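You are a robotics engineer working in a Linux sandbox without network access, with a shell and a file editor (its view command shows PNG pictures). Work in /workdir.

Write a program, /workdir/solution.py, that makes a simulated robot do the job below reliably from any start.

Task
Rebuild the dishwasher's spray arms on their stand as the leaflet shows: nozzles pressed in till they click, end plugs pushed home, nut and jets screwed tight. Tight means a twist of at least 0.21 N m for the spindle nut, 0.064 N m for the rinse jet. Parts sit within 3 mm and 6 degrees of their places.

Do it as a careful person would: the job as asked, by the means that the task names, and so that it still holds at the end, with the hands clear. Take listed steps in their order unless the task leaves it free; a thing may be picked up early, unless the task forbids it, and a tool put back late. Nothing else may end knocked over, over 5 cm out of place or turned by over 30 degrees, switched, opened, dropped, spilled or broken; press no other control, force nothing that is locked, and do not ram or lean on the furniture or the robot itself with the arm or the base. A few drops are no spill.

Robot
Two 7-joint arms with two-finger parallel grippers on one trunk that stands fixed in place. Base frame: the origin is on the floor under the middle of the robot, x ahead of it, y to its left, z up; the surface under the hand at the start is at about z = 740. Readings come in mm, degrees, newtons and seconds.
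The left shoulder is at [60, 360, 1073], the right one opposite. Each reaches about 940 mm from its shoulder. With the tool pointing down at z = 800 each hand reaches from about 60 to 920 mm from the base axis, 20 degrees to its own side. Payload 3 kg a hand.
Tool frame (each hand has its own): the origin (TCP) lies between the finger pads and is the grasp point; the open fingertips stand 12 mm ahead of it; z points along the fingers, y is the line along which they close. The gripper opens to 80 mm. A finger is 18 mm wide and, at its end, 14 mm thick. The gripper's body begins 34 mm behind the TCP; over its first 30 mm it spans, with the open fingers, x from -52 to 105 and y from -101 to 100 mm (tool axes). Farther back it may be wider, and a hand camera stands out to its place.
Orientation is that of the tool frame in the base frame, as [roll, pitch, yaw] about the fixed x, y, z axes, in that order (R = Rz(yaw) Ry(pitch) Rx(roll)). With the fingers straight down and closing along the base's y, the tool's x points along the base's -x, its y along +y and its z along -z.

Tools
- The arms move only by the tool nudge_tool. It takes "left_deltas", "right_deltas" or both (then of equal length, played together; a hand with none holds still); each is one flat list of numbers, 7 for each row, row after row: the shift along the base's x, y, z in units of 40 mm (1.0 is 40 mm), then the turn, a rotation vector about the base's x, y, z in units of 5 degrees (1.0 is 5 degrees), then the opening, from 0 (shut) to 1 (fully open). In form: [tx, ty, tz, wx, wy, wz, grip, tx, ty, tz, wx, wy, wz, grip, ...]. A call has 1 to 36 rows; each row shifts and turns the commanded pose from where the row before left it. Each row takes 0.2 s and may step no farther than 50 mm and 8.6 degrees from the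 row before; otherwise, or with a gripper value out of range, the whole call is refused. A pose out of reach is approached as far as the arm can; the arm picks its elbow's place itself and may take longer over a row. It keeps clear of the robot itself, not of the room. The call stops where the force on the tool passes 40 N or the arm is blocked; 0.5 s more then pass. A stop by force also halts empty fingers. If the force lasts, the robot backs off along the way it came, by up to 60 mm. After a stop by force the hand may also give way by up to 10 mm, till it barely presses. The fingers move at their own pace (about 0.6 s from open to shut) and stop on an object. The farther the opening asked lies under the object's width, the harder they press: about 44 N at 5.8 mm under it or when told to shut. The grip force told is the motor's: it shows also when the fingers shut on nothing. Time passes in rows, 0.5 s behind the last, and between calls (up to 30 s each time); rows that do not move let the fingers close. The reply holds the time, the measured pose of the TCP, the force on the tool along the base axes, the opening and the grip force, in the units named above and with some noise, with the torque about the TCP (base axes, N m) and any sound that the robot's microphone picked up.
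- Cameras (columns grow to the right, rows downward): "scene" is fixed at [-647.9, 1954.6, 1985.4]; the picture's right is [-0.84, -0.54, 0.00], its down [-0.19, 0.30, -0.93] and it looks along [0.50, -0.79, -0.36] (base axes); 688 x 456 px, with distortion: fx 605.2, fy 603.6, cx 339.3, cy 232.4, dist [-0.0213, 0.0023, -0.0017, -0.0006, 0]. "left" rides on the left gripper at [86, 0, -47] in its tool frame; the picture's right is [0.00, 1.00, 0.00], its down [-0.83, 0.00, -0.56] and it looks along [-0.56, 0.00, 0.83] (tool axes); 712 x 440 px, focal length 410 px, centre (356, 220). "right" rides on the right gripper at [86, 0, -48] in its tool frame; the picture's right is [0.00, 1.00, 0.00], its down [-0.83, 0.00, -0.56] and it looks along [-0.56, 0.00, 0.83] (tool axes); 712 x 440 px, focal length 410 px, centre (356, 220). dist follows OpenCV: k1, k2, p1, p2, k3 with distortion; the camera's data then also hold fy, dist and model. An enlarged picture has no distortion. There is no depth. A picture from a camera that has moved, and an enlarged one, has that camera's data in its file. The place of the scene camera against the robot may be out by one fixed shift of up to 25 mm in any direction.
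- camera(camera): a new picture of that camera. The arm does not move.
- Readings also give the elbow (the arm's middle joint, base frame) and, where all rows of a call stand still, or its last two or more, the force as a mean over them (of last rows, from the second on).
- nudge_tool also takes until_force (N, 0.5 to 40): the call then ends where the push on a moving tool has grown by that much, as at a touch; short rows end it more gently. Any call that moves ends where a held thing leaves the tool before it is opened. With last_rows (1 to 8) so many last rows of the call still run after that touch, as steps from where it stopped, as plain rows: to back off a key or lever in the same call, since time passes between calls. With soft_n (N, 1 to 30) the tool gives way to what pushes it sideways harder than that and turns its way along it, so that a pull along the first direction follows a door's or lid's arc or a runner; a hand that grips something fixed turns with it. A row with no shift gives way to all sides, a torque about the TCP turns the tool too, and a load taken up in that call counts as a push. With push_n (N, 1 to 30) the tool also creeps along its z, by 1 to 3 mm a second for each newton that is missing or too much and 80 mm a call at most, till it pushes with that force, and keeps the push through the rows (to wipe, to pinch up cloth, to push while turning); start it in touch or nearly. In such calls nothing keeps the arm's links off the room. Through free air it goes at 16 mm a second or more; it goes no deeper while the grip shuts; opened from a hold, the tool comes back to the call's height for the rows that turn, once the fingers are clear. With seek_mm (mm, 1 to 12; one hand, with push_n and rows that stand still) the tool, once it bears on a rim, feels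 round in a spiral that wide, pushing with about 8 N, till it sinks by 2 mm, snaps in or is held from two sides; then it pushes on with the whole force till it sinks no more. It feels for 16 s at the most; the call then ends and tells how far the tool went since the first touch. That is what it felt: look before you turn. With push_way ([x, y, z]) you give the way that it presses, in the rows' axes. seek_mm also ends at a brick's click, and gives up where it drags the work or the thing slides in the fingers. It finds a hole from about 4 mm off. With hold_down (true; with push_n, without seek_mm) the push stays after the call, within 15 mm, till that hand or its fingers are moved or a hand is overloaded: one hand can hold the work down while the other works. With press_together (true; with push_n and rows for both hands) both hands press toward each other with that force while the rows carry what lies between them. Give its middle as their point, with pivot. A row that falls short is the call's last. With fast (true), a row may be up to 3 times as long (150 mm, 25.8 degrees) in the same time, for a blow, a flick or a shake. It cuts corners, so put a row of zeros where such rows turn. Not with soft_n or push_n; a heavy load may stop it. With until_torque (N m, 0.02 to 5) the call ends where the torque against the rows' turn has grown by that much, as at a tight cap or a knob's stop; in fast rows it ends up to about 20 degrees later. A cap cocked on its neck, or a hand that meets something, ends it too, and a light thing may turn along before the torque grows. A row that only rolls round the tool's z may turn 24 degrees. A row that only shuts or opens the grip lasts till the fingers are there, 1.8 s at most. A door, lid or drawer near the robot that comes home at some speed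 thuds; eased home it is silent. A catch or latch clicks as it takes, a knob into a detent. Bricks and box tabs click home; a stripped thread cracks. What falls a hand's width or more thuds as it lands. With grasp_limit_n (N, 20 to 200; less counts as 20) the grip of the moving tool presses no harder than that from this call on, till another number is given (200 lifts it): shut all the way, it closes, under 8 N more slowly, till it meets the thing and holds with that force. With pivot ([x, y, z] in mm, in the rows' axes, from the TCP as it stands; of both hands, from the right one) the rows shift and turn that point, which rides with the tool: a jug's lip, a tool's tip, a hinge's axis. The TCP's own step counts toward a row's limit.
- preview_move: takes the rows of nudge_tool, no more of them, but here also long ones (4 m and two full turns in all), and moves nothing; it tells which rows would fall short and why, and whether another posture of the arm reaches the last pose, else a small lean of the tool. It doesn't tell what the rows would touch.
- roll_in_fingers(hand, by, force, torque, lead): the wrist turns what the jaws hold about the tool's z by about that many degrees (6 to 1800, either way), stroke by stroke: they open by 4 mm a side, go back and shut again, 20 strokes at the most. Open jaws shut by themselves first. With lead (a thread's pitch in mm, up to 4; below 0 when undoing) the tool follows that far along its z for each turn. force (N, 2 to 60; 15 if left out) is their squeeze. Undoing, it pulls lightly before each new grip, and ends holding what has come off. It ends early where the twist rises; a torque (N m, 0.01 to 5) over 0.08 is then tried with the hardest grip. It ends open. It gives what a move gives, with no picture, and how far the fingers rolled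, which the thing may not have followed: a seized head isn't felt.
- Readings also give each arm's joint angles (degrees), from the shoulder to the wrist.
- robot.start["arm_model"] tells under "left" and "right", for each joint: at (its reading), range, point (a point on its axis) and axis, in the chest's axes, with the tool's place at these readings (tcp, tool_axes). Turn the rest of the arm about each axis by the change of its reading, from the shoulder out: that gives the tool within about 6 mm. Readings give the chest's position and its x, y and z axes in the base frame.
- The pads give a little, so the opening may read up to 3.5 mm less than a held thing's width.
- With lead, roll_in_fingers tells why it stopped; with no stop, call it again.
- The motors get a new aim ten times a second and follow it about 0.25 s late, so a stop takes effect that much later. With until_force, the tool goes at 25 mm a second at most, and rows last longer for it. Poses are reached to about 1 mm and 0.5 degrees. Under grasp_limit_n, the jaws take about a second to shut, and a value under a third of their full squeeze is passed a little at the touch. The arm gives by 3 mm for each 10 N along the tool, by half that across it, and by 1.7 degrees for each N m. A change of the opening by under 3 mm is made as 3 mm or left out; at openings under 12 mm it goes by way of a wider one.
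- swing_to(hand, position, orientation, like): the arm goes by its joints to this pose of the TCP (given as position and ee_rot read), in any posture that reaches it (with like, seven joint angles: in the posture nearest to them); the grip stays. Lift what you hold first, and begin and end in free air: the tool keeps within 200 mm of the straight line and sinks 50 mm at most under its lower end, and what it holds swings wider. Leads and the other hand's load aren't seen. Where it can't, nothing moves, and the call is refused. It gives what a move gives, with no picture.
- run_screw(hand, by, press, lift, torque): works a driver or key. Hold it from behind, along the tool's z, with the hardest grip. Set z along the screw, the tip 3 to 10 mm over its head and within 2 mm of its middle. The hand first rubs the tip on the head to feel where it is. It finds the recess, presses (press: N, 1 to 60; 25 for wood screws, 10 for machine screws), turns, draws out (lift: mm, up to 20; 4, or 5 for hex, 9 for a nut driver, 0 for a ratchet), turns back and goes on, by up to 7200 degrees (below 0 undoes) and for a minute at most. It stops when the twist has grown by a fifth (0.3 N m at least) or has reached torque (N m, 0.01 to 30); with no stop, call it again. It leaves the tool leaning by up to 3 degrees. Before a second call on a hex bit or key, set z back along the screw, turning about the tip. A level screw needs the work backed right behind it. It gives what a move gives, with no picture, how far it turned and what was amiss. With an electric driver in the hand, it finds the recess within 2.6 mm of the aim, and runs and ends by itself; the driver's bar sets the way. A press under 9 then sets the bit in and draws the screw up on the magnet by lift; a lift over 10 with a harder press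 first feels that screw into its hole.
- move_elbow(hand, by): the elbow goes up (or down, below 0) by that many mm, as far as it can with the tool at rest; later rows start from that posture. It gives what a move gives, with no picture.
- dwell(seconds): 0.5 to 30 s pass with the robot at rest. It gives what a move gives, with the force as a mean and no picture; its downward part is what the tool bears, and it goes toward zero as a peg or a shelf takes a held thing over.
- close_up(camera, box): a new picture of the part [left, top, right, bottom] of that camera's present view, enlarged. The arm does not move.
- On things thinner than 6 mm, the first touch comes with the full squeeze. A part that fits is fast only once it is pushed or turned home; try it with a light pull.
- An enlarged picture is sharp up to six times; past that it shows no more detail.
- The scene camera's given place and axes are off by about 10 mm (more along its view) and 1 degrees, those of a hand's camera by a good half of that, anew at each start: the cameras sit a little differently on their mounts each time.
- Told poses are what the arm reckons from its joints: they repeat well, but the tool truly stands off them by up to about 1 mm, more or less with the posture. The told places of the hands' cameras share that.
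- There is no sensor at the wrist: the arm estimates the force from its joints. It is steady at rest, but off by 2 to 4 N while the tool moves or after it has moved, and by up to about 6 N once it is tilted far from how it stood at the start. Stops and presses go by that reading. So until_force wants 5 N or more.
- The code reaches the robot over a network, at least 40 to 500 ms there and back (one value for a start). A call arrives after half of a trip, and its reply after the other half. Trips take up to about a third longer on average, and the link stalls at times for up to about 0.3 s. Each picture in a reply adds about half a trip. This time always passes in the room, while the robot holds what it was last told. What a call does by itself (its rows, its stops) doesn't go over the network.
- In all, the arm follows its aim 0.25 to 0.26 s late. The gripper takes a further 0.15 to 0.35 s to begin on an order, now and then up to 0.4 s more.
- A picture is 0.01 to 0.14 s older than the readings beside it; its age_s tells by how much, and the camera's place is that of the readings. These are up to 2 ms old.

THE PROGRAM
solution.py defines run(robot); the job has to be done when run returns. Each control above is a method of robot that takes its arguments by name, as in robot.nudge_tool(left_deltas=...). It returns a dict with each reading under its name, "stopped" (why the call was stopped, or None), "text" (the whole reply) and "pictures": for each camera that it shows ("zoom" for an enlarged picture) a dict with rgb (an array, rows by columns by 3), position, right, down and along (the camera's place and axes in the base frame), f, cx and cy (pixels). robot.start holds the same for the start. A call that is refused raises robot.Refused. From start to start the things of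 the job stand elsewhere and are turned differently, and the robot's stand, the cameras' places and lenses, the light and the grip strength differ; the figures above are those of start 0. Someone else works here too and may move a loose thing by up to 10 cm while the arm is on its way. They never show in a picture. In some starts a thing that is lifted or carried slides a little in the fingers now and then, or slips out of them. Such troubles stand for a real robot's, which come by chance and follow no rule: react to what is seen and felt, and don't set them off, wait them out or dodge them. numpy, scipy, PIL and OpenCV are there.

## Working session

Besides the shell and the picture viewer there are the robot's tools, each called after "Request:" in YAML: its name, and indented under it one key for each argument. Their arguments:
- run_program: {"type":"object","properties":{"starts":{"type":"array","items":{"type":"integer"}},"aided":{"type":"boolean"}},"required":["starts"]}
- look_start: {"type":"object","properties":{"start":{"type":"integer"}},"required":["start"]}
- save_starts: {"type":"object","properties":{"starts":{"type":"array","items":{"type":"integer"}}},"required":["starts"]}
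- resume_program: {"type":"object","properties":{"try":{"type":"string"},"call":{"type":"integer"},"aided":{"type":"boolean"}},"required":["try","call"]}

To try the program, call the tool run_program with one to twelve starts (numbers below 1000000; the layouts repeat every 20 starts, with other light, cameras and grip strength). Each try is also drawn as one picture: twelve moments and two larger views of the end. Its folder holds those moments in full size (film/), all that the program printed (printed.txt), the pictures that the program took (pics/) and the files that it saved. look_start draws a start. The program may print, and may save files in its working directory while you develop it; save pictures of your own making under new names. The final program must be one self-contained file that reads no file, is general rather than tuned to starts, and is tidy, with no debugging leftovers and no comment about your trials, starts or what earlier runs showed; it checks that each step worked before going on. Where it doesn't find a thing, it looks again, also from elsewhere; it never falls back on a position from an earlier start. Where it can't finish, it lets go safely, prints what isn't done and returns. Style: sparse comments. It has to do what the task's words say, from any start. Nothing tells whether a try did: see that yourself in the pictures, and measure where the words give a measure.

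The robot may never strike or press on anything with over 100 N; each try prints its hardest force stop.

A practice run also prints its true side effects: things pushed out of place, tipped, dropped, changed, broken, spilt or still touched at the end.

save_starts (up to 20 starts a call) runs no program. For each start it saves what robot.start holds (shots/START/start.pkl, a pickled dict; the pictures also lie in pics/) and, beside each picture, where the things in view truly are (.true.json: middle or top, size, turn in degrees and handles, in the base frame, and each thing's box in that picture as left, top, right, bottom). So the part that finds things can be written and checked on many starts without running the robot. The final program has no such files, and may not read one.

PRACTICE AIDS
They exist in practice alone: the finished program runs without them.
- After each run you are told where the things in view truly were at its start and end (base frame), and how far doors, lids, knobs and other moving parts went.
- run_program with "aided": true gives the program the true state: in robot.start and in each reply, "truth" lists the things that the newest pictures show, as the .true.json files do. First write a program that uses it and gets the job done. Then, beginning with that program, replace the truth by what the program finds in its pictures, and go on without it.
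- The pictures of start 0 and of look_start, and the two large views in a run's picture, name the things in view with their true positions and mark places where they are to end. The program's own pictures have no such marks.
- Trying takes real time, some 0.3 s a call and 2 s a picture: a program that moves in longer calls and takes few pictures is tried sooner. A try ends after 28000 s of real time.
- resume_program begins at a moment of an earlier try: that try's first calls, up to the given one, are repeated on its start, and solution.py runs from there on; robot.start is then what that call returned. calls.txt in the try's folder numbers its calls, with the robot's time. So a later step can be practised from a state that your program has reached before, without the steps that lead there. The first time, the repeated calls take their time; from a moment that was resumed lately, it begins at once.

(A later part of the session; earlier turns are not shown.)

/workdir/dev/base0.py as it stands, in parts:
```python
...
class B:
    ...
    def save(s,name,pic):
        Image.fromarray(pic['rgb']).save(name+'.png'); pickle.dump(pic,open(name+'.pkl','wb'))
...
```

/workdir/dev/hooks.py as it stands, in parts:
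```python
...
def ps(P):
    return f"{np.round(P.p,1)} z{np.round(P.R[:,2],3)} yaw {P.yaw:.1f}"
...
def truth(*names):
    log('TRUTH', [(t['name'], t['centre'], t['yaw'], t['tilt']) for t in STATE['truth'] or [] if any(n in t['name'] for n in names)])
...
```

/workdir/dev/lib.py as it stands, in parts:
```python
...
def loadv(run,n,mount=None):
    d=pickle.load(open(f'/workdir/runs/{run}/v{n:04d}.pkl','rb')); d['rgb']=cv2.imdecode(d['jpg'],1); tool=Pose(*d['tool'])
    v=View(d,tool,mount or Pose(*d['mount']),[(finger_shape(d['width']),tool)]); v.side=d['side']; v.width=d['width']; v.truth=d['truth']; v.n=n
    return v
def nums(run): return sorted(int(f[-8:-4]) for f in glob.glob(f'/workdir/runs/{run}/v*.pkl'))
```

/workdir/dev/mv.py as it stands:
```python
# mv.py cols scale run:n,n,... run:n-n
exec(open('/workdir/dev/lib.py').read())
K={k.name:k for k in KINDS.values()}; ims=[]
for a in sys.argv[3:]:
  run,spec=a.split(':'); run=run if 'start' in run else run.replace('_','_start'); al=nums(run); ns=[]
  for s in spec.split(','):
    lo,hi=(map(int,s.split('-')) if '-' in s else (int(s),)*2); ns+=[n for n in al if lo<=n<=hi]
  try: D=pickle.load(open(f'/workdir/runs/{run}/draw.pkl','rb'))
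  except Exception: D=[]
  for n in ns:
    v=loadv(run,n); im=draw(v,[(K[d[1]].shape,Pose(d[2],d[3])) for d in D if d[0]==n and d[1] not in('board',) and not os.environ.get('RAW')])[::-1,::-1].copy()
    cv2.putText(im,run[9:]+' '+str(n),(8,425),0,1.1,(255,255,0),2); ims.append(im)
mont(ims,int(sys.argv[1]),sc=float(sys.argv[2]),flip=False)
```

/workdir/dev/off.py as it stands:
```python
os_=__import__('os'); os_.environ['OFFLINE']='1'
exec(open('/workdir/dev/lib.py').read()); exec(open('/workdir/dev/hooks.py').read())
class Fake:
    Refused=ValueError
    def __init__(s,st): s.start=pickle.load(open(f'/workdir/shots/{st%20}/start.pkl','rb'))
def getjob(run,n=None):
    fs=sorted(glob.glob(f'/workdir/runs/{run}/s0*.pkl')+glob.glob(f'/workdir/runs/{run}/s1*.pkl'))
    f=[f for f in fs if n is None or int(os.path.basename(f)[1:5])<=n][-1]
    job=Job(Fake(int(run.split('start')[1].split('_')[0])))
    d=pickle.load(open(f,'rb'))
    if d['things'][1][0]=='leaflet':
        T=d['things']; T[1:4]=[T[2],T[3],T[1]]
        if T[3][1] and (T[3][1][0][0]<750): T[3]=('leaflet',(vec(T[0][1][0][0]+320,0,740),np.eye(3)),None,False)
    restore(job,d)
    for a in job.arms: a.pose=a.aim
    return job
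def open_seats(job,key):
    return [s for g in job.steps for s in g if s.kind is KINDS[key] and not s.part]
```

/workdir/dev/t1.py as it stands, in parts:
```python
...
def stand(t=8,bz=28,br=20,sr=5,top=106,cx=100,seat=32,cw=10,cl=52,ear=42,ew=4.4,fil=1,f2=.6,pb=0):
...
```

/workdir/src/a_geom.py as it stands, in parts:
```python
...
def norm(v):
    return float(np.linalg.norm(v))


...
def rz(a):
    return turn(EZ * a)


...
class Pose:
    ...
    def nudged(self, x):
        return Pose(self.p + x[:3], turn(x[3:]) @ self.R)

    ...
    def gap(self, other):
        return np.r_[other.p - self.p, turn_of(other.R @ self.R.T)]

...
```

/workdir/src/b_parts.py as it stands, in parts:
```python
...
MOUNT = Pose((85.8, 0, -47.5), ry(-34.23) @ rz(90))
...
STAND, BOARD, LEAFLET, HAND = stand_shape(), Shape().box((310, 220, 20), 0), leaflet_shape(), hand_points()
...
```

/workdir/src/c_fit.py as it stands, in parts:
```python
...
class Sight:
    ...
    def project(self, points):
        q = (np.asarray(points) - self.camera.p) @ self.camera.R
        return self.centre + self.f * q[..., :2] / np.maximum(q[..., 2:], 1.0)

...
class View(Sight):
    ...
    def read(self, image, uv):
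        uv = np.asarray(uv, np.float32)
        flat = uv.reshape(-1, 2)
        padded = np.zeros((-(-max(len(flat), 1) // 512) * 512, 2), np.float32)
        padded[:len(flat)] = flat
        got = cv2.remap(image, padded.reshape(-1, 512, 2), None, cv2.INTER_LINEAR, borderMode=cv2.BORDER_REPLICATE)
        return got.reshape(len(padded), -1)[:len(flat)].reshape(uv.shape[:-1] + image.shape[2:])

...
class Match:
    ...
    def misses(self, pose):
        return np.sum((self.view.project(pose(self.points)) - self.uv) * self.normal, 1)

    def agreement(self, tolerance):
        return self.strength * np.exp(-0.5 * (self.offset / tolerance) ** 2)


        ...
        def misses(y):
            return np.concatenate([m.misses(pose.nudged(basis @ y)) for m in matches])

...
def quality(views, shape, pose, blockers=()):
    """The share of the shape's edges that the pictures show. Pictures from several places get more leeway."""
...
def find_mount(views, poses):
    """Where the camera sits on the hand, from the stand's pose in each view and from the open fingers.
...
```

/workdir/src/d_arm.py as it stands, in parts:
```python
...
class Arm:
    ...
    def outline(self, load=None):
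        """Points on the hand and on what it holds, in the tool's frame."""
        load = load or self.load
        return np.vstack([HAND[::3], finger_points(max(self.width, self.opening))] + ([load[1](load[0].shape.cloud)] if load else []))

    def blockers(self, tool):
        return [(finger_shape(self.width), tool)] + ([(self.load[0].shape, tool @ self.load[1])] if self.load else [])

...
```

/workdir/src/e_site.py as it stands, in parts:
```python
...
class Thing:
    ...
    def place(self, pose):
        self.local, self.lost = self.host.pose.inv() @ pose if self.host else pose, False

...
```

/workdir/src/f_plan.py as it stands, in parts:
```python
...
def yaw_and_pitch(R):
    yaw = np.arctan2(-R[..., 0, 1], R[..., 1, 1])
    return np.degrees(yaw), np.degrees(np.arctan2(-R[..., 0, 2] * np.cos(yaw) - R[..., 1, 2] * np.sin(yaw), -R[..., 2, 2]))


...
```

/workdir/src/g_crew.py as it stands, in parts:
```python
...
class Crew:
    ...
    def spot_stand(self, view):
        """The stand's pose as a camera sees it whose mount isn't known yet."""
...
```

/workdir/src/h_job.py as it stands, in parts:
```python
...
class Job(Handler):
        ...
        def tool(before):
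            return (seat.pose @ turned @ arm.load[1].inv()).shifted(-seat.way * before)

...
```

```bash
cd /workdir; cat > /tmp/t2.py <<'E'
exec(open('/workdir/dev/off.py').read())
run='038_start33'
print(loadv(run,nums(run)[3]).truth[:30])
E
python3 /tmp/t2.py 2>&1 | tail -30 | cut -c1-1500
```

```text
[{'name': 'spray arm stand', 'centre': [605.0, 5.0, 793.0], 'size': [260.0, 110.0, 107.0], 'yaw': 175.0, 'tilt': 0, 'foot_top_z': [740.0, 847.0]}, {'name': 'bearing bush', 'centre': [530.0, -231.0, 769.0], 'size': [32.0, 32.0, 18.0], 'yaw': -100.0, 'tilt': 0, 'foot_top_z': [760.0, 778.0]}, {'name': 'steel wash arm', 'centre': [632.0, 319.0, 774.0], 'size': [290.0, 36.0, 28.0], 'yaw': -4.0, 'tilt': 0, 'foot_top_z': [760.0, 788.0]}, {'name': 'square coupling', 'centre': [523.0, -298.0, 775.0], 'size': [32.0, 32.0, 30.0], 'yaw': -100.0, 'tilt': 0, 'foot_top_z': [760.0, 790.0]}, {'name': 'steel rinse arm', 'centre': [620.0, -382.0, 768.0], 'size': [32.0, 220.0, 16.0], 'yaw': -100.0, 'tilt': 0, 'foot_top_z': [760.0, 776.0]}, {'name': 'thrust ring', 'centre': [594.0, -243.0, 764.0], 'size': [28.0, 28.0, 8.0], 'yaw': -100.0, 'tilt': 0, 'foot_top_z': [760.0, 768.0]}, {'name': 'arm end plug', 'centre': [685.0, 202.0, 775.0], 'size': [30.0, 36.0, 18.0], 'yaw': -97.0, 'tilt': 90, 'foot_top_z': [760.0, 790.0]}, {'name': 'arm end plug', 'centre': [752.0, 198.0, 775.0], 'size': [30.0, 36.0, 18.0], 'yaw': -97.0, 'tilt': 90, 'foot_top_z': [760.0, 790.0]}, {'name': 'spindle nut', 'centre': [672.0, -317.0, 768.0], 'size': [32.0, 32.0, 16.0], 'yaw': -100.0, 'tilt': 0, 'foot_top_z': [760.0, 776.0]}, {'name': 'blue wash nozzle', 'centre': [502.0, 129.0, 748.0], 'size': [17.0, 17.0, 21.0], 'yaw': -17.0, 'tilt': 90, 'foot_top_z': [740.0, 757.0]}, {'name': 'blue wash nozzle', 'centre': [667.0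, 120.0
```

```bash
cd /workdir; cat > /tmp/t2.py <<'E'
exec(open('/workdir/dev/off.py').read())
run=sys.argv[1]
seen={}
for n in nums(run):
    v=loadv(run,n)
    for t in v.truth or []:
        if t['name'] in ('arm end plug','red wash nozzle','blue wash nozzle') and t['centre'][1]>80:
            p=np.array(t['centre']); L=seen.setdefault(t['name'],[])
            d=[norm(p-q) for q in L]
            if not L or min(d)>25: L.append(p); print(n,'new',t['name'],p,t['yaw'],t['tilt'])
            elif min(d)>1.2: i=int(np.argmin(d)); print(n,t['name'],L[i],'->',p); L[i]=p
E
python3 /tmp/t2.py 038_start33 2>&1 | head -70 | cut -c1-150
```

```text
5 new arm end plug [685. 202. 775.] -97.0 90
5 new arm end plug [752. 198. 775.] -97.0 90
5 new blue wash nozzle [502. 129. 748.] -17.0 90
5 new blue wash nozzle [667. 120. 748.] -73.0 90
5 new blue wash nozzle [569. 193. 763.] -94.0 0
5 new blue wash nozzle [596. 123. 748.] -104.0 90
5 new red wash nozzle [514. 196. 763.] -94.0 0
5 new red wash nozzle [462. 234. 748.] -175.0 90
241 new blue wash nozzle [621. 310. 768.] 177.0 90
296 new blue wash nozzle [722. 312. 769.] -30.0 90
371 arm end plug [752. 198. 775.] -> [753. 197. 775.]
421 blue wash nozzle [722. 312. 769.] -> [710. 318. 769.]
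432 arm end plug [685. 202. 775.] -> [686. 201. 775.]
432 red wash nozzle [514. 196. 763.] -> [515. 195. 763.]
496 arm end plug [753. 197. 775.] -> [754. 196. 775.]
543 red wash nozzle [515. 195. 763.] -> [515. 182. 768.]
611 new arm end plug [767. 150. 769.] 67.0 180
648 new arm end plug [735. 169. 775.] 87.0 90
671 new arm end plug [533. 181. 769.] -179.0 180
```

```bash
cd /workdir; grep -a -i "calib\|mount" runs/038_start33/log.txt | cut -c1-250 | head -20; sed -n '/def calibrate/,/def sight(/p' src/g_crew.py; grep -a "sight .* board" runs/038_start33/log.txt | cut -c1-120 | head -60
```

```text
[21 36s] mount right [-11.72  -4.22  10.61  -0.07  -0.     0.07] [605.2   4.7 740.5] z[-0. -0.  1.] yaw 175.4 0.505139524188865
[41 73s] mount left [-2.7  -5.26 11.18  0.04  0.3  -1.9 ] [604.3   4.5 739.6] z[0. 0. 1.] yaw 177.2 1.889486348854814
[49 89s] mount left [-2.44 -5.02 10.6   0.06  0.27 -1.84] [604.3   4.6 740.2] z[0. 0. 1.] yaw 177.1 2.0865132185248902
[57 104s] mount left [-2.64 -5.5  10.82  0.07  0.34 -2.05] [604.3   4.7 739.9] z[0. 0. 1.] yaw 177.3 1.846462712920728
[65 120s] mount left [-2.88 -5.71 10.79  0.04  0.35 -2.  ] [604.3   4.7 739.9] z[0. 0. 1.] yaw 177.3 1.7888810843361675
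    def calibrate(self, arm, views):
        best = np.inf
        for _ in range(4):
            seen = next(filter(None, map(self.spot_stand, views[::-1])), None)
            if not seen:
                views = self.scan(arm)
                continue
            self.stand.place(Pose((*seen.p[:2], TABLE), rz(seen.yaw)))
            middle, views, poses = seen.p * (1, 1, 0) + EZ * (TABLE + 25), [], []
            for yaw, pitch, distance in ((0, -15, 270), (-65, 0, 250), (65, 0, 250), (0, 15, 290)):
                views.append(self.gaze(arm, middle, yaw, pitch, distance))
                poses.append(self.spot_stand(views[-1]))
            if all(poses):
                mount, pose, scatter = find_mount(views, poses)
                log('mount', arm.side, MOUNT.gap(mount), ps(pose), scatter)
                if scatter < best:
                    best, arm.mount = scatter, mount
                    self.stand.place(pose)
                if scatter < 1.25:
                    break
        if best > 2:
            raise Trouble('could not see the stand well enough to trust the cameras')

    def survey(self):
        views = []
        for arm in self.arms:
            arm.move(Pose((*arm.aim.p[:2], 1060), arm.aim.R))
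        for arm in self.arms:
            own = self.scan(arm)
            self.calibrate(arm, own)
            for view in own:
                view.camera = view.tool @ arm.mount
            views += own
        self.park(self.arms[1])
        self.refresh(views)

    def sight(self, thing, views, spread=4.0):
[71 161s] sight 71 board [-0.71 -0.46  0.    0.    0.    0.17] 0.86
[102 209s] sight 102 board [-1.34 -3.81 -0.    0.    0.    2.45] 0.89
[157 292s] sight 139 board [ 0.89  0.15  0.1   0.    0.   -0.01] 0.82
[157 292s] sight 151 board [ 3.59  0.83 -0.    0.    0.   -0.33] 0.63
[205 419s] sight 187 board [-0.18  0.09  0.08  0.    0.   -0.01] 0.81
[205 419s] sight 199 board [ 0.03 -0.01 -0.05  0.    0.    0.02] 0.65
[209 454s] sight 209 board [ 5.52  6.69 -0.    0.    0.   -0.01] 0.19
[216 472s] sight 216 board [-6.01  1.06  0.    0.    0.    0.05] 0.9
[221 480s] sight 221 board [-0.67 -0.27  0.    0.    0.    0.1 ] 0.85
[241 521s] sight 241 board [ 4.67  2.62 -0.    0.    0.   -0.65] 0.9
[275 587s] sight 275 board [-0.67  0.01 -0.    0.    0.    0.46] 0.89
[280 594s] sight 280 board [ 0.01  0.51 -0.    0.    0.    0.29] 0.84
[296 625s] sight 296 board [ 2.55 -5.61 -0.    0.    0.   -0.86] 0.87
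[360 739s] sight 360 board [4.06 4.21 0.06 0.   0.   1.  ] 0.15
[398 802s] sight 396 board [-7.99  7.37  0.12  0.    0.    0.92] 0.78
[402 819s] sight 402 board [-2.53  0.59 -0.    0.    0.   -0.08] 0.85
[421 853s] sight 421 board [ 3.99 -7.28  0.04  0.    0.    0.11] 0.43
[470 944s] sight 470 board [ 6.62  0.68  0.22  0.    0.   -2.14] 0.6
[482 970s] sight 482 board [-2.64  5.12 -0.    0.    0.    2.16] 0.78
[519 1030s] sight 519 board [ 0.41 -4.06  0.01  0.    0.   -1.96] 0.87
[543 1077s] sight 543 board [-4.11  2.11  0.    0.    0.    1.6 ] 0.79
[594 1164s] sight 594 board [ 1.28 -5.58 -0.01  0.    0.   -0.67] 0.44
[611 1194s] sight 611 board [-1.11 -3.31  0.    0.    0.    1.29] 0.8
[616 1199s] sight 616 board [-1.12  2.58  0.    0.    0.   -0.38] 0.86
[650 1261s] sight 650 board [ 4.68  2.31  0.04  0.    0.   -0.01] 0.88
[654 1279s] sight 654 board [-5.23 -2.38  0.    0.    0.    0.35] 0.78
[671 1311s] sight 671 board [ 1.13 10.03 -0.05  0.    0.    0.17] 0.83
[685 1335s] sight 685 board [ 2.49 -3.48 -0.    0.    0.   -0.34] 0.77
[743 1429s] sight 743 board [-0.7  -0.6   0.31  0.    0.    0.04] 0.71
[772 1472s] sight 772 board [-2.66  0.02 -0.    0.    0.   -0.01] 0.87
[801 1518s] sight 799 board [ 2.83  0.72  0.1   0.    0.   -0.04] 0.88
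[806 1528s] sight 804 board [-0.18 -0.04  0.1   0.    0.   -0.02] 0.88
[811 1537s] sight 809 board [0.1  0.14 0.06 0.   0.   0.03] 0.89
[816 1546s] sight 814 board [-0.25 -0.1   0.08  0.    0.    0.01] 0.88
[821 1556s] sight 819 board [ 0.13 -0.08  0.    0.    0.   -0.02] 0.89
[826 1565s] sight 824 board [ 0.09 -0.03 -0.    0.    0.   -0.01] 0.88
[831 1575s] sight 829 board [0.11 0.2  0.03 0.   0.   0.01] 0.88
[836 1585s] sight 834 board [-0.08  0.09  0.03  0.    0.   -0.  ] 0.88
[841 1594s] sight 839 board [-0.12 -0.15 -0.01  0.    0.   -0.  ] 0.87
```

```bash
cd /workdir; python3 dev/mv.py 3 0.75 038_33:209,216,396,470,471,482 2>&1 | tail -2
```

```text
(no output)
```

View /tmp/m.png

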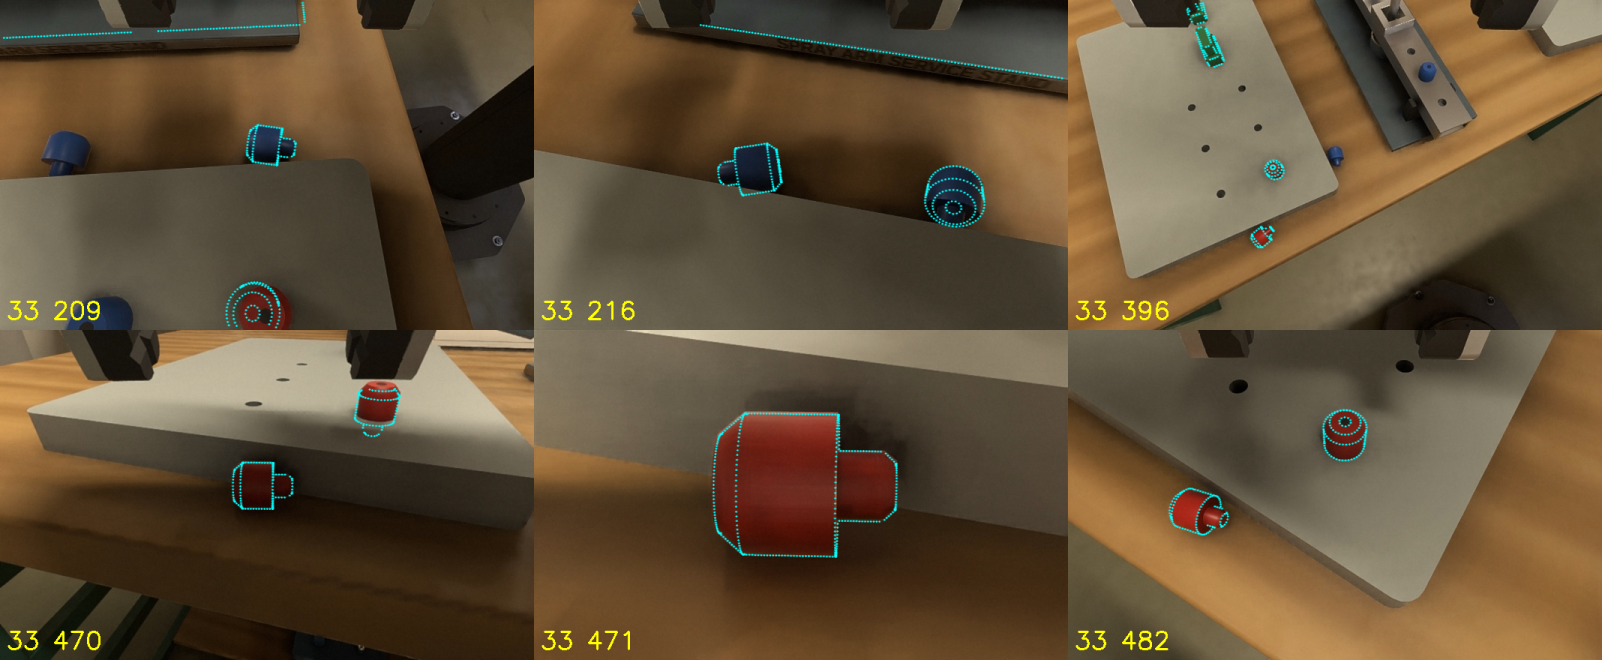

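```bash
cd /workdir; sed -n '/^def find_mount/,/^def /p' src/c_fit.py; sed -n '/def spot_stand/,/def calibrate/p' src/g_crew.py; grep -ah "mount " runs/03[3-8]_start*/log.txt | awk '{print $NF}' | sort -n | awk '{a[NR]=$1} END{print NR, a[int(NR*.5)], a[int(NR*.8)], a[int(NR*.9)], a[int(NR*.95)], a[NR]}'; grep -a "mount " runs/03[0-8]_start*/log.txt | awk '$NF>0.9' | cut -c6-200
```

```text
def find_mount(views, poses):
    """Where the camera sits on the hand, from the stand's pose in each view and from the open fingers.

    Gives the mount, the stand's pose and by how many mm the views disagree."""
    stand = Pose((*poses[0].p[:2], TABLE), rz(poses[0].yaw))
    matches, fingers, x = [Match(v, STAND, p, 1.5) for v, p in zip(views, poses)], [], np.zeros(15)
    leeway = vec(30, 30, 30, 3, 3, 3, 99, 99, 0.5, 0.2, 0.2, 99, 0.6, 0.6, 0.6)

    def misses(y):
        for view in views:
            view.camera = view.tool @ MOUNT.nudged(y[:6])
        return np.concatenate([0.3 * m.weight * m.misses(stand.nudged(y[6:12])) for m in matches] + [y / leeway] +
                              [0.2 * m.weight * m.misses(m.view.tool @ Pose(y[12:])) for m in fingers])

    for reach in (7, 3, 1.5, None):
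        x = least_squares(misses, x, loss='soft_l1', f_scale=0.2).x
        misses(x)
        if reach:
            fingers = [Match(v, v.blockers[0][0], v.tool @ Pose(x[12:]), reach) for v in views]
    stand = stand.nudged(x[6:12])
    scatter = max(np.sqrt(np.average(m.misses(stand) ** 2, weights=m.weight + 1e-6)) / m.view.scale(stand.p) for m in matches)
    return MOUNT.nudged(x[:6]), stand, scatter
    def spot_stand(self, view):
        """The stand's pose as a camera sees it whose mount isn't known yet."""
        for guess in [self.stand.pose] * bool(self.stand.pose) + [None]:
            guess = guess or (guesses([view], self.stand.kind, Pose(), TABLE, BENCH, 1) or [Pose()])[0]
            pose = home_in([view], STAND, guess, (24, 24, 24), 4, 3)
            pose, merit = fit([view], STAND, pose, (3, 3, 3, 1, 1, 1), 1.5)
            if merit > 0.5:
                return pose

    def calibrate(self, arm, views):
51 0.5197028536774186 0.6017900765327988 0.6440601485801372 1.7888810843361675 2.0865132185248902
038_start33/log.txt:[41 73s] mount left [-2.7  -5.26 11.18  0.04  0.3  -1.9 ] [604.3   4.5 739.6] z[0. 0. 1.] yaw 177.2 1.889486348854814
038_start33/log.txt:[49 89s] mount left [-2.44 -5.02 10.6   0.06  0.27 -1.84] [604.3   4.6 740.2] z[0. 0. 1.] yaw 177.1 2.0865132185248902
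038_start33/log.txt:[57 104s] mount left [-2.64 -5.5  10.82  0.07  0.34 -2.05] [604.3   4.7 739.9] z[0. 0. 1.] yaw 177.3 1.846462712920728
038_start33/log.txt:[65 120s] mount left [-2.88 -5.71 10.79  0.04  0.35 -2.  ] [604.3   4.7 739.9] z[0. 0. 1.] yaw 177.3 1.7888810843361675
```

```bash
cd /workdir; sed -n '1,215p' src/c_fit.py
```

```text
# ---------------------------------------------------------------- pictures

def edge_field(tone):
    """Edge directions as doubled angles, so that both polarities count alike."""
    smooth = cv2.GaussianBlur(tone, (0, 0), 0.7)
    gx, gy = (cv2.Sobel(smooth, cv2.CV_32F, *d, scale=1 / 8) for d in ((1, 0), (0, 1)))
    xx, yy, xy = (gx * gx).mean(2), (gy * gy).mean(2), (gx * gy).mean(2)
    return np.dstack([xx - yy, 2 * xy]) / (xx + yy + 0.015 ** 2)[..., None]


def hues(rgb):
    r, g, b = cv2.split(np.log(rgb.astype(np.float32) + 8))
    return np.dstack([r - g, b - g, (r + g + b) / 3])


def colour_cast(rgb):
    """How far a camera's colours are off, judged by the bench's wood."""
    off = hues(rgb[::4, ::4]).reshape(-1, 3) - WOOD
    wood = (np.abs(off) < vec(0.13, 0.15, 0.45)).all(1)
    return np.median(off[wood], 0) * vec(1, 1, 0) if wood.mean() > 0.1 else np.zeros(3)


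class Sight:
    """A camera at a pose, with the things that may stand in its way."""

    def __init__(self, camera, blockers, f=410.0, centre=(356, 220), size=(712, 440)):
        self.camera, self.blockers, self.f = camera, list(blockers), f
        self.centre, self.size = vec(*centre) - 0.5, vec(*size)

    def project(self, points):
        q = (np.asarray(points) - self.camera.p) @ self.camera.R
        return self.centre + self.f * q[..., :2] / np.maximum(q[..., 2:], 1.0)

    def inside(self, uv, border=3):
        return np.all((uv >= border) & (uv < self.size - border), -1)

    def scale(self, point):
        """Pixels for each mm at that point."""
        return self.f / max((point - self.camera.p) @ self.camera.R[:, 2], 1.0)

    def scale_of(self, shape, pose):
        cloud = pose(shape.cloud)
        inside = self.inside(self.project(cloud))
        return self.scale((cloud[inside] if inside.any() else cloud).mean(0))

    def shows(self, points, blockers=()):
        seen = self.inside(self.project(points))
        for shape, pose in self.blockers + list(blockers):
            back, sight = pose.inv(), points - self.camera.p
            to = pose(shape.middle) - self.camera.p
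            share = np.clip(sight @ to / np.sum(sight ** 2, 1), 0, 1)
            near = seen & (np.linalg.norm(share[:, None] * sight - to, axis=1) < shape.radius)
            if near.any():
                seen[near] = ~shape.hides(back(self.camera.p), back(points[near]))
        return seen


class View(Sight):
    """A picture from a hand's camera."""

    def __init__(self, picture, tool, mount, blockers=(), cast=None):
        self.rgb, self.tool = np.asarray(picture['rgb'], np.uint8), tool
        super().__init__(tool @ mount, blockers, picture['f'], (picture['cx'], picture['cy']), self.rgb.shape[1::-1])
        self.cast = colour_cast(self.rgb) if cast is None else cast
        self.tone = cv2.GaussianBlur(np.log(self.rgb.astype(np.float32) + 25), (0, 0), 0.9)
        self._slopes, self._likeness = None, {}

    def read(self, image, uv):
        uv = np.asarray(uv, np.float32)
        flat = uv.reshape(-1, 2)
        padded = np.zeros((-(-max(len(flat), 1) // 512) * 512, 2), np.float32)
        padded[:len(flat)] = flat
        got = cv2.remap(image, padded.reshape(-1, 512, 2), None, cv2.INTER_LINEAR, borderMode=cv2.BORDER_REPLICATE)
        return got.reshape(len(padded), -1)[:len(flat)].reshape(uv.shape[:-1] + image.shape[2:])

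    def slopes(self, blur):
        if self._slopes is None:
            self._slopes = edge_field(self.tone)
        return cv2.GaussianBlur(self._slopes, (0, 0), blur) * np.float32(np.hypot(1, blur / 2))

    def likeness(self, colour):
        """How well each pixel has that colour, from 0 to 1."""
        if colour not in self._likeness:
            mean, spread = COLOURS[colour]
            off = (hues(cv2.GaussianBlur(self.rgb, (0, 0), 0.8)) - self.cast - mean) / spread
            self._likeness[colour] = (1 / (1 + (np.sum(off ** 2, 2) / 2) ** 2)).astype(np.float32)
        return self._likeness[colour]

    def outline(self, shape, pose, blockers=(), spacing=6.0):
        """The shape's visible edge points and tangents, in its own frame."""
        return shape.edges(pose.inv()(self.camera.p), spacing / self.scale_of(shape, pose), lambda p: self.shows(pose(p), blockers))

    def normals(self, points, tangents):
        uv = self.project(points)
        along = unit(self.project(points + 0.1 * tangents) - uv)
        return uv, along[..., ::-1] * vec(-1, 1)

    def nearest_edges(self, uv, normal, reach):
        """For each point the offset along its normal to the likeliest edge, and that edge's strength."""
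        span = int(np.ceil(2.2 * reach)) + 2
        steps = np.arange(-span, span + 1)
        line = uv[:, None] + steps[:, None] * normal[:, None]
        side = normal[:, None, ::-1] * vec(1, -1)
        profile = sum(self.read(self.tone, line + k * side) for k in (-2, 0, 2)) / 3
        slope = np.sqrt(np.mean((profile[:, 2:] - profile[:, :-2]) ** 2, 2)) / 2
        left, mid, right = slope[:, :-2], slope[:, 1:-1], slope[:, 2:]
        steps = steps[2:-2]
        strength = mid / (mid + 0.015) * ((mid >= left) & (mid > right) & (mid > 0.005))
        best = np.argmax(strength * np.exp(-0.5 * (steps / reach) ** 2), 1)
        left, mid, right, strength = (a[np.arange(len(uv)), best] for a in (left, mid, right, strength))
        return steps[best] + 0.5 * (right - left) / np.maximum(2 * mid - left - right, 1e-6) * (strength > 0), strength


class Match:
    """Edge points of a shape, paired with the picture's edges."""

    def __init__(self, view, shape, pose, reach, blockers=()):
        self.view, self.reach = view, reach
        self.points, self.tangents = view.outline(shape, pose, blockers)
        uv, self.normal = view.normals(pose(self.points), self.tangents @ pose.R.T)
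        self.offset, self.strength = view.nearest_edges(uv, self.normal, reach)
        self.uv = uv + self.offset[:, None] * self.normal
        self.weight = np.sqrt(self.strength)

    def misses(self, pose):
        return np.sum((self.view.project(pose(self.points)) - self.uv) * self.normal, 1)

    def agreement(self, tolerance):
        return self.strength * np.exp(-0.5 * (self.offset / tolerance) ** 2)


def slide(views, shape, pose, offsets, yaws=(0,), grain=1.0, blockers=()):
    """Scores the shape's edges at every shift and yaw; gives an array, yaws by shifts."""
    score, count = np.zeros((len(yaws), len(offsets))), np.zeros((len(yaws), 1))
    for view in views:
        scale = view.scale_of(shape, pose)
        field = view.slopes(max(0.7, 0.6 * grain * scale))
        for k, yaw in enumerate(yaws):
            turned = Pose(pose.p, rz(yaw) @ pose.R)
            points, tangents = view.outline(shape, turned, blockers, max(5.0, 1.5 * grain * scale))
            points, tangents = (a[::1 + len(a) // 160] for a in (points, tangents))
            if len(points):
                _, n = view.normals(turned(points), tangents @ turned.R.T)
                doubled = np.c_[n[:, 0] ** 2 - n[:, 1] ** 2, 2 * n[:, 0] * n[:, 1]]
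                uv = view.project(turned(points) + offsets[:, None])
                score[k] += np.sum(np.sum(view.read(field, uv) * doubled, 2) * view.inside(uv), 1)
                count[k] += len(points)
    return score / np.maximum(count, 8)


def grid(spans, step, axes=np.eye(3)):
    ticks = [np.arange(-round(s / step), round(s / step) + 1) * step for s in spans]
    return np.stack(np.meshgrid(*ticks), -1).reshape(-1, 3) @ axes.T


def fit(views, shape, pose, slack, reach=1.0, blockers=(), axes=np.eye(3)):
    """Draws a pose onto the pictures' edges. slack is its leeway in mm and degrees along axes.

    Gives the pose and a quality from 0 to 1."""
    basis = np.kron(np.eye(2), axes) * np.asarray(slack, float)
    x = np.zeros(6)
    for share in (1.0, 0.7, 0.45, 0.3, 0.2, 0.15):
        now = pose.nudged(basis @ x)
        matches = [Match(v, shape, now, max(1.3, reach * share * v.scale_of(shape, now)), blockers) for v in views]
        if sum(len(m.points) for m in matches) < 8:
            return pose, 0.0
        weight = np.concatenate([m.weight / m.reach for m in matches])

        def misses(y):
            return np.concatenate([m.misses(pose.nudged(basis @ y)) for m in matches])

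        reaches = np.concatenate([np.full(len(m.points), m.reach) for m in matches])
        for _ in range(3):
            r = misses(x)
            J = np.column_stack([(misses(x + 0.01 * e) - r) / 0.01 if s else 0 * r for e, s in zip(np.eye(6), slack)])
            w = (weight / (1 + (r / reaches) ** 2)) ** 2 / 4
            x = x - np.linalg.solve(J.T @ (J * w[:, None]) + np.eye(6), J.T @ (w * r) + x)
    pose = pose.nudged(basis @ x)
    return pose, quality(views, shape, pose, blockers)


def quality(views, shape, pose, blockers=()):
    """The share of the shape's edges that the pictures show. Pictures from several places get more leeway."""
    leeway = 0.25 if all(norm(v.tool.p - views[0].tool.p) < 5 for v in views) else 1.5
    matches = [Match(v, shape, pose, max(1.0, leeway * v.scale_of(shape, pose)), blockers) for v in views]
    scores = np.concatenate([m.agreement(m.reach) for m in matches])
    across = np.concatenate([np.abs(m.tangents[:, 0]) < 0.9 for m in matches])
    share = scores.sum() / max(len(scores), 20)
    # A long thing's long edges alone don't tell whether it has moved along them.
    return float(min(share, 0.15 + scores[across].mean()) if shape.radius > 50 and across.sum() > 8 else share)


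def home_in(views, shape, pose, spans, grain, yaw_span=0.0, blockers=(), axes=np.eye(3), down_to=0.8):
    """Searches the shifts (and yaws) round a pose, from coarse to fine."""
    spans = np.asarray(spans, float)
    while True:
        step = np.degrees(grain / shape.radius)
        yaws = np.arange(-round(yaw_span / step), round(yaw_span / step) + 1) * step
        offsets = grid(spans, grain, axes)
        score = slide(views, shape, pose, offsets, yaws, grain, blockers)
        k, j = np.unravel_index(score.argmax(), score.shape)
        pose = Pose(pose.p + offsets[j], rz(yaws[k]) @ pose.R)
        if grain <= down_to:
            return pose
        spans, yaw_span, grain = np.minimum(spans, 1.5 * grain), min(yaw_span, step), grain / 2


def tint(views, kind, pose, blockers=()):
    """How well the placed thing shows its colour, from 0 to 1."""
    points, values = pose(kind.core), []
    for view in views:
        values += list(view.read(view.likeness(kind.colour), view.project(points[view.shows(points, blockers)])))
    return float(np.sum(values) / max(len(values), 8))
```

```bash
cd /workdir; cat > /tmp/t3.py <<'E'
exec(open('/workdir/dev/off.py').read())
run='038_start33'
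job=getjob(run,100)
ns=[n for n in nums(run) if 5<n<=66]; print(ns)
V=[loadv(run,n,MOUNT) for n in ns]; print([v.side for v in V])
V=[v for v in V if v.side=='left'][-4:]
job.stand.place(Pose((604.3,4.7,740),rz(177.3)))
poses=[job.spot_stand(v) for v in V]
ims=[]
for v,p in zip(V,poses):
    print(v.n,ps(p), quality([v],STAND,p), v.cast)
    im=v.rgb.copy()
    pts,_=v.outline(STAND,p)
    for u in v.project(p(pts)): cv2.circle(im,(int(round(u[0])),int(round(u[1]))),1,(0,255,255),-1)
    ims.append(im)
from PIL import Image
Image.fromarray(np.vstack([np.hstack(ims[:2]),np.hstack(ims[2:])])).save('/tmp/m.png')
m,st,sc=find_mount(V,poses); print(MOUNT.gap(m),ps(st),sc)
E
python3 /tmp/t3.py
```

```text
[7, 9, 11, 13, 15, 17, 19, 21, 25, 27, 29, 31, 33, 35, 37, 39, 41, 43, 45, 47, 49, 51, 53, 55, 57, 59, 61, 63, 65]
['right', 'right', 'right', 'right', 'right', 'right', 'right', 'right', 'left', 'left', 'left', 'left', 'left', 'left', 'left', 'left', 'left', 'left', 'left', 'left', 'left', 'left', 'left', 'left', 'left', 'left', 'left', 'left', 'left']
59 [602.4   8.9 750.8] z[-0.01  0.    1.  ] yaw 175.6 0.770446841386848 [ 0.03 -0.05 -0.  ]
61 [605.4   6.  751.6] z[-0.    0.01  1.  ] yaw 175.4 0.8052529546754389 [ 0.03 -0.04 -0.  ]
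63 [602.6   4.8 751.6] z[-0. -0.  1.] yaw 175.4 0.749350036127851 [ 0.05 -0.04 -0.  ]
65 [605.4   3.3 752. ] z[-0.    0.01  1.  ] yaw 175.3 0.7193306839995812 [ 0.04 -0.03 -0.  ]
[-2.83 -5.8  10.77  0.06  0.34 -2.07] [604.3   4.8 740. ] z[0. 0. 1.] yaw 177.4 1.6961344671926832
```

View /tmp/m.png

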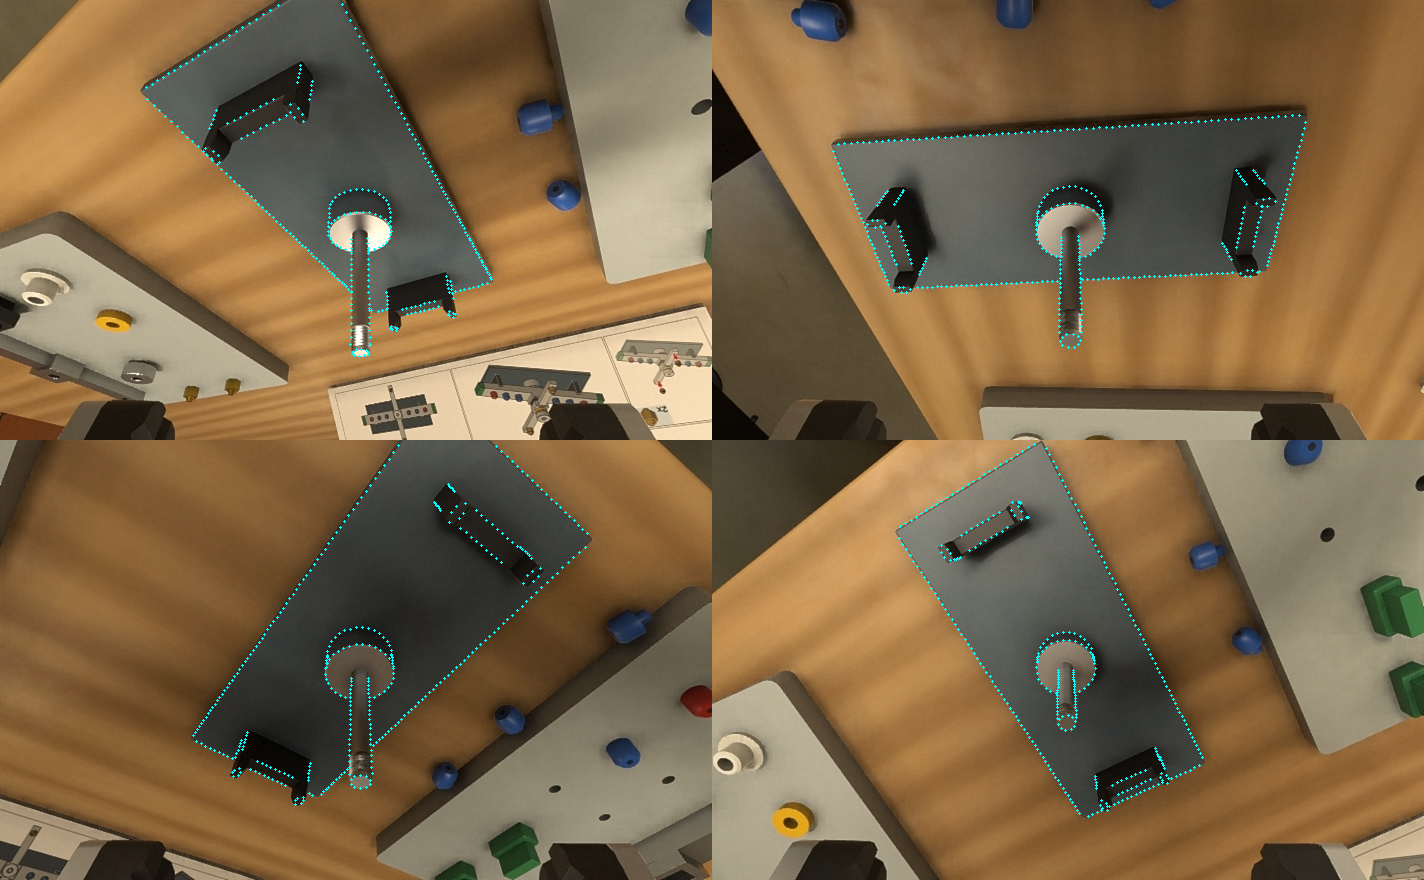

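```bash
cd /workdir; cat >> /tmp/t3.py <<'E'
import inspect
src=open('/workdir/src/c_fit.py').read()
s=src[src.index('def find_mount'):]
s=s.replace("        if reach:\n","        print(reach,x.round(2),[ (len(m.points), m.agreement(1.0).mean().round(2)) for m in fingers], [round(np.sqrt(np.average(m.misses(stand.nudged(x[6:12])) ** 2, weights=m.weight + 1e-6)),2) for m in matches])\n        if reach:\n")
s=s.replace("    return MOUNT.nudged(x[:6])","    global FX; FX=x\n    return MOUNT.nudged(x[:6])")
exec(s)
for v in V: v.camera=v.tool@MOUNT
find_mount(V,poses)
ims=[]
for v in V:
    im=cv2.resize(v.rgb[360:],None,fx=2,fy=2)
    sh=v.blockers[0][0]; p=v.tool@Pose(FX[12:])
    pts,_=v.outline(sh,p)
    for u in v.project(p(pts)): cv2.circle(im,(int(round(u[0]*2)),int(round((u[1]-360)*2))),1,(0,255,255),-1)
    ims.append(im)
Image.fromarray(np.vstack(ims)).save('/tmp/m.png')
E
python3 /tmp/t3.py | tail -5; grep -ah "mount " runs/0[23][0-9]_start*/log.txt | sed 's/.*mount [a-z]* \[\([^]]*\)\].*/\1/' | python3 -c "
import sys,numpy as np
a=np.array([list(map(float,l.split())) for l in sys.stdin]); print(len(a)); print(a.mean(0).round(2),a.std(0).round(2),np.abs(a).max(0)); print(np.percentile(np.abs(a),[50,90,95],axis=0))"
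```

```text
[-2.83 -5.8  10.77  0.06  0.34 -2.07] [604.3   4.8 740. ] z[0. 0. 1.] yaw 177.4 1.6961344671926832
7 [-2.74 -6.15 10.85  0.04  0.32 -2.17  1.85 -4.15 -0.07 -0.03  0.01  1.88  0.    0.    0.  ] [] [np.float64(2.53), np.float64(0.55), np.float64(0.69), np.float64(1.09)]
3 [-2.6  -5.89 10.95  0.05  0.29 -2.1   1.85 -4.15 -0.08 -0.05  0.01  1.82 -0.52 -0.91 -0.  ] [(15, np.float64(0.07)), (15, np.float64(0.04)), (15, np.float64(0.01)), (15, np.float64(0.05))] [np.float64(2.52), np.float64(0.53), np.float64(0.69), np.float64(1.11)]
1.5 [-2.81 -5.97 10.8   0.06  0.34 -2.14  1.85 -4.15 -0.06 -0.04  0.03  1.85  0.1  -1.7  -0.  ] [(4, np.float64(0.04)), (4, np.float64(0.04)), (4, np.float64(0.0)), (4, np.float64(0.0))] [np.float64(2.53), np.float64(0.54), np.float64(0.68), np.float64(1.1)]
None [-2.83 -5.8  10.77  0.06  0.34 -2.07  1.85 -4.15 -0.05 -0.03  0.03  1.77  0.43 -1.82 -0.  ] [(15, np.float64(0.31)), (15, np.float64(0.38)), (15, np.float64(0.38)), (15, np.float64(0.43))] [np.float64(2.52), np.float64(0.54), np.float64(0.68), np.float64(1.11)]
143
[-0.5  -0.62  0.12 -0.01  0.06 -0.1 ] [4.97 3.49 6.58 0.28 0.35 0.53] [12.76 15.2  14.49  0.74  0.96  2.05]
[[ 3.27   1.98   5.38   0.17   0.2    0.31 ]
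 [ 8.598  5.284 10.814  0.498  0.62   0.764]
 [ 9.253  6.078 11.769  0.569  0.709  0.906]]
```

View /tmp/m.png

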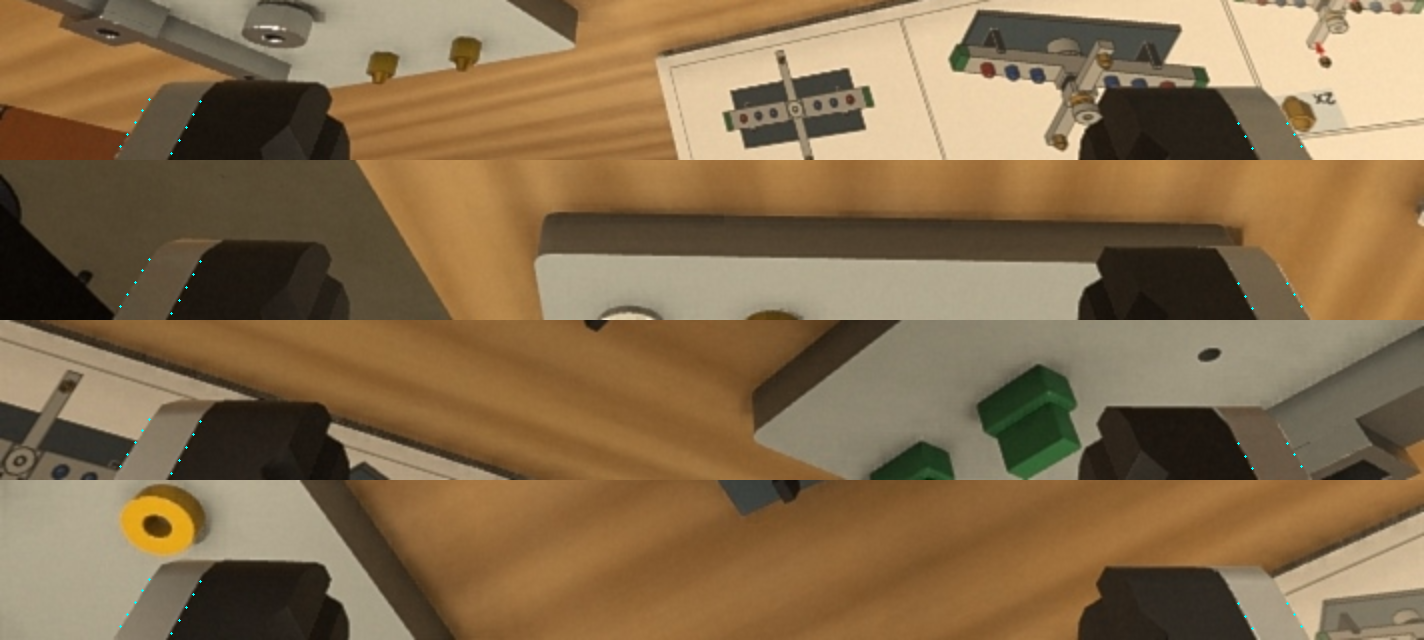

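```bash
cd /workdir; sed -n '32,66p' runs/038_start33/calls.txt | cut -c1-250; cat > /tmp/t4.py <<'E'
exec(open('/workdir/dev/off.py').read())
for n in (15,17,19,21,35,37,39,41,59,61,63,65):
    d=pickle.load(open(f'/workdir/runs/038_start33/v{n:04d}.pkl','rb'))
    t=Pose(*d['tool']); print(n,t.p.round(2),np.round(yaw_and_pitch(t.R),2),t.R[2].round(3),[k for k in d if k not in ('jpg','truth','tool','mount')] if n==15 else '', d.get('age_s'))
E
python3 /tmp/t4.py; sed -n '/def gaze/,/def scan/p' src/g_crew.py; sed -n '/def look/,/^    def /p' src/d_arm.py
```

```text
32 57.0 s nudge_tool
33 57.0 s camera
34 60.4 s nudge_tool
35 60.4 s camera
36 63.9 s nudge_tool
37 64.0 s camera
38 69.5 s nudge_tool
39 69.5 s camera
40 73.0 s nudge_tool
41 73.0 s camera
42 76.2 s nudge_tool
43 76.2 s camera
44 79.7 s nudge_tool
45 79.7 s camera
46 85.2 s nudge_tool
47 85.3 s camera
48 88.8 s nudge_tool
49 88.8 s camera
50 92.0 s nudge_tool
51 92.1 s camera
52 95.5 s nudge_tool
53 95.6 s camera
54 101.0 s nudge_tool
55 101.1 s camera
56 104.5 s nudge_tool
57 104.6 s camera
58 107.7 s nudge_tool
59 107.8 s camera
60 111.2 s nudge_tool
61 111.2 s camera
62 116.7 s nudge_tool
63 116.8 s camera
64 120.2 s nudge_tool
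65 120.3 s camera
66 126.0 s nudge_tool
15 [509.1 -52.  916.9] [ 34.23 -14.91] [-0.26  0.01 -0.97] ['side', 'f', 'cx', 'cy', 'width'] None
17 [551.9  38.2 923.8] [-30.69  -0.18] [-0. -0. -1.]  None
19 [608.4 -44.4 923.6] [99.45  0.03] [ 0. -0. -1.]  None
21 [578.8  -4.3 971.3] [34.47 14.85] [ 0.26  0.   -0.97]  None
35 [516.6  62.  916.6] [-33.26 -15.02] [-0.26  0.   -0.97]  None
37 [617.   57.3 924. ] [-97.91   0.26] [ 0.01  0.   -1.  ]  None
39 [563.2 -26.9 924. ] [32.07  0.2 ] [ 0.  0. -1.]  None
41 [588.1  16.1 971.1] [-33.18  15.06] [ 0.26  0.01 -0.97]  None
59 [512.3  64.5 917.6] [-33.09 -15.21] [-0.26  0.   -0.96]  None
61 [611.8  58.8 924.4] [-98.38   0.03] [ 0. -0. -1.]  None
63 [557.7 -25.5 924.7] [31.78  0.08] [ 0. -0. -1.]  None
65 [583.5  17.9 970.9] [-33.35  14.78] [ 0.26  0.01 -0.97]  None
    def gaze(self, arm, point, yaw, pitch, distance):
        """Takes a picture with the point in its middle, from the nearest stance that the arm can take."""
        changes = sorted(itertools.product(range(-120, 121, 30), range(0, -61, -10)), key=lambda c: abs(c[0]) / 10 - c[1])
        stances = [stance(arm.bearing(point) + yaw + more_yaw, pitch + more_pitch) for more_yaw, more_pitch in changes]
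        poses = [Pose(point - R @ (MOUNT.p + distance * MOUNT.R[:, 2]), R) for R in stances]
        terrain = self.site.terrain()
        for pose, room in zip(poses, arm.solve(poses)[1]):
            if room > 8 and terrain.headroom(pose(arm.outline()), 15) > 12:
                self.travel(arm, pose)
                return arm.look()
        raise Trouble('found no place to look from')

    def scan(self, arm, places=SURVEY):
    def look(self, points=None):
        """A picture from the hand's camera; with points, an enlarged one of them."""
        camera, box = self.pose @ self.mount, None
        if points is not None:
            q = camera.inv()(points)
            uv = np.clip(vec(356, 220) + 410 * q[:, :2] / np.maximum(q[:, 2:], 10), 0, (712, 440))
            half = vec(356, 220) * np.clip(np.max((np.ptp(uv, axis=0) + 12) / (712, 440)), 1 / 6, 1)
            middle = np.clip((uv.min(0) + uv.max(0)) / 2, half, (712, 440) - half)
            box = [int(x) for x in (*middle - half, *middle + half)] if half[0] < 320 else None
        if box:
            picture = self.robot.close_up(camera=self.side, box=box)['pictures']['zoom']
        else:
            picture = self.robot.camera(camera=self.side)['pictures'][self.side]
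        axes = Rotation.from_matrix(np.column_stack([picture[k] for k in ('right', 'down', 'along')])).as_matrix()
        tool = Pose(self.pose.p, axes @ MOUNT.R.T)
        return View(picture, tool, self.mount, self.blockers(tool), self.cast)
```

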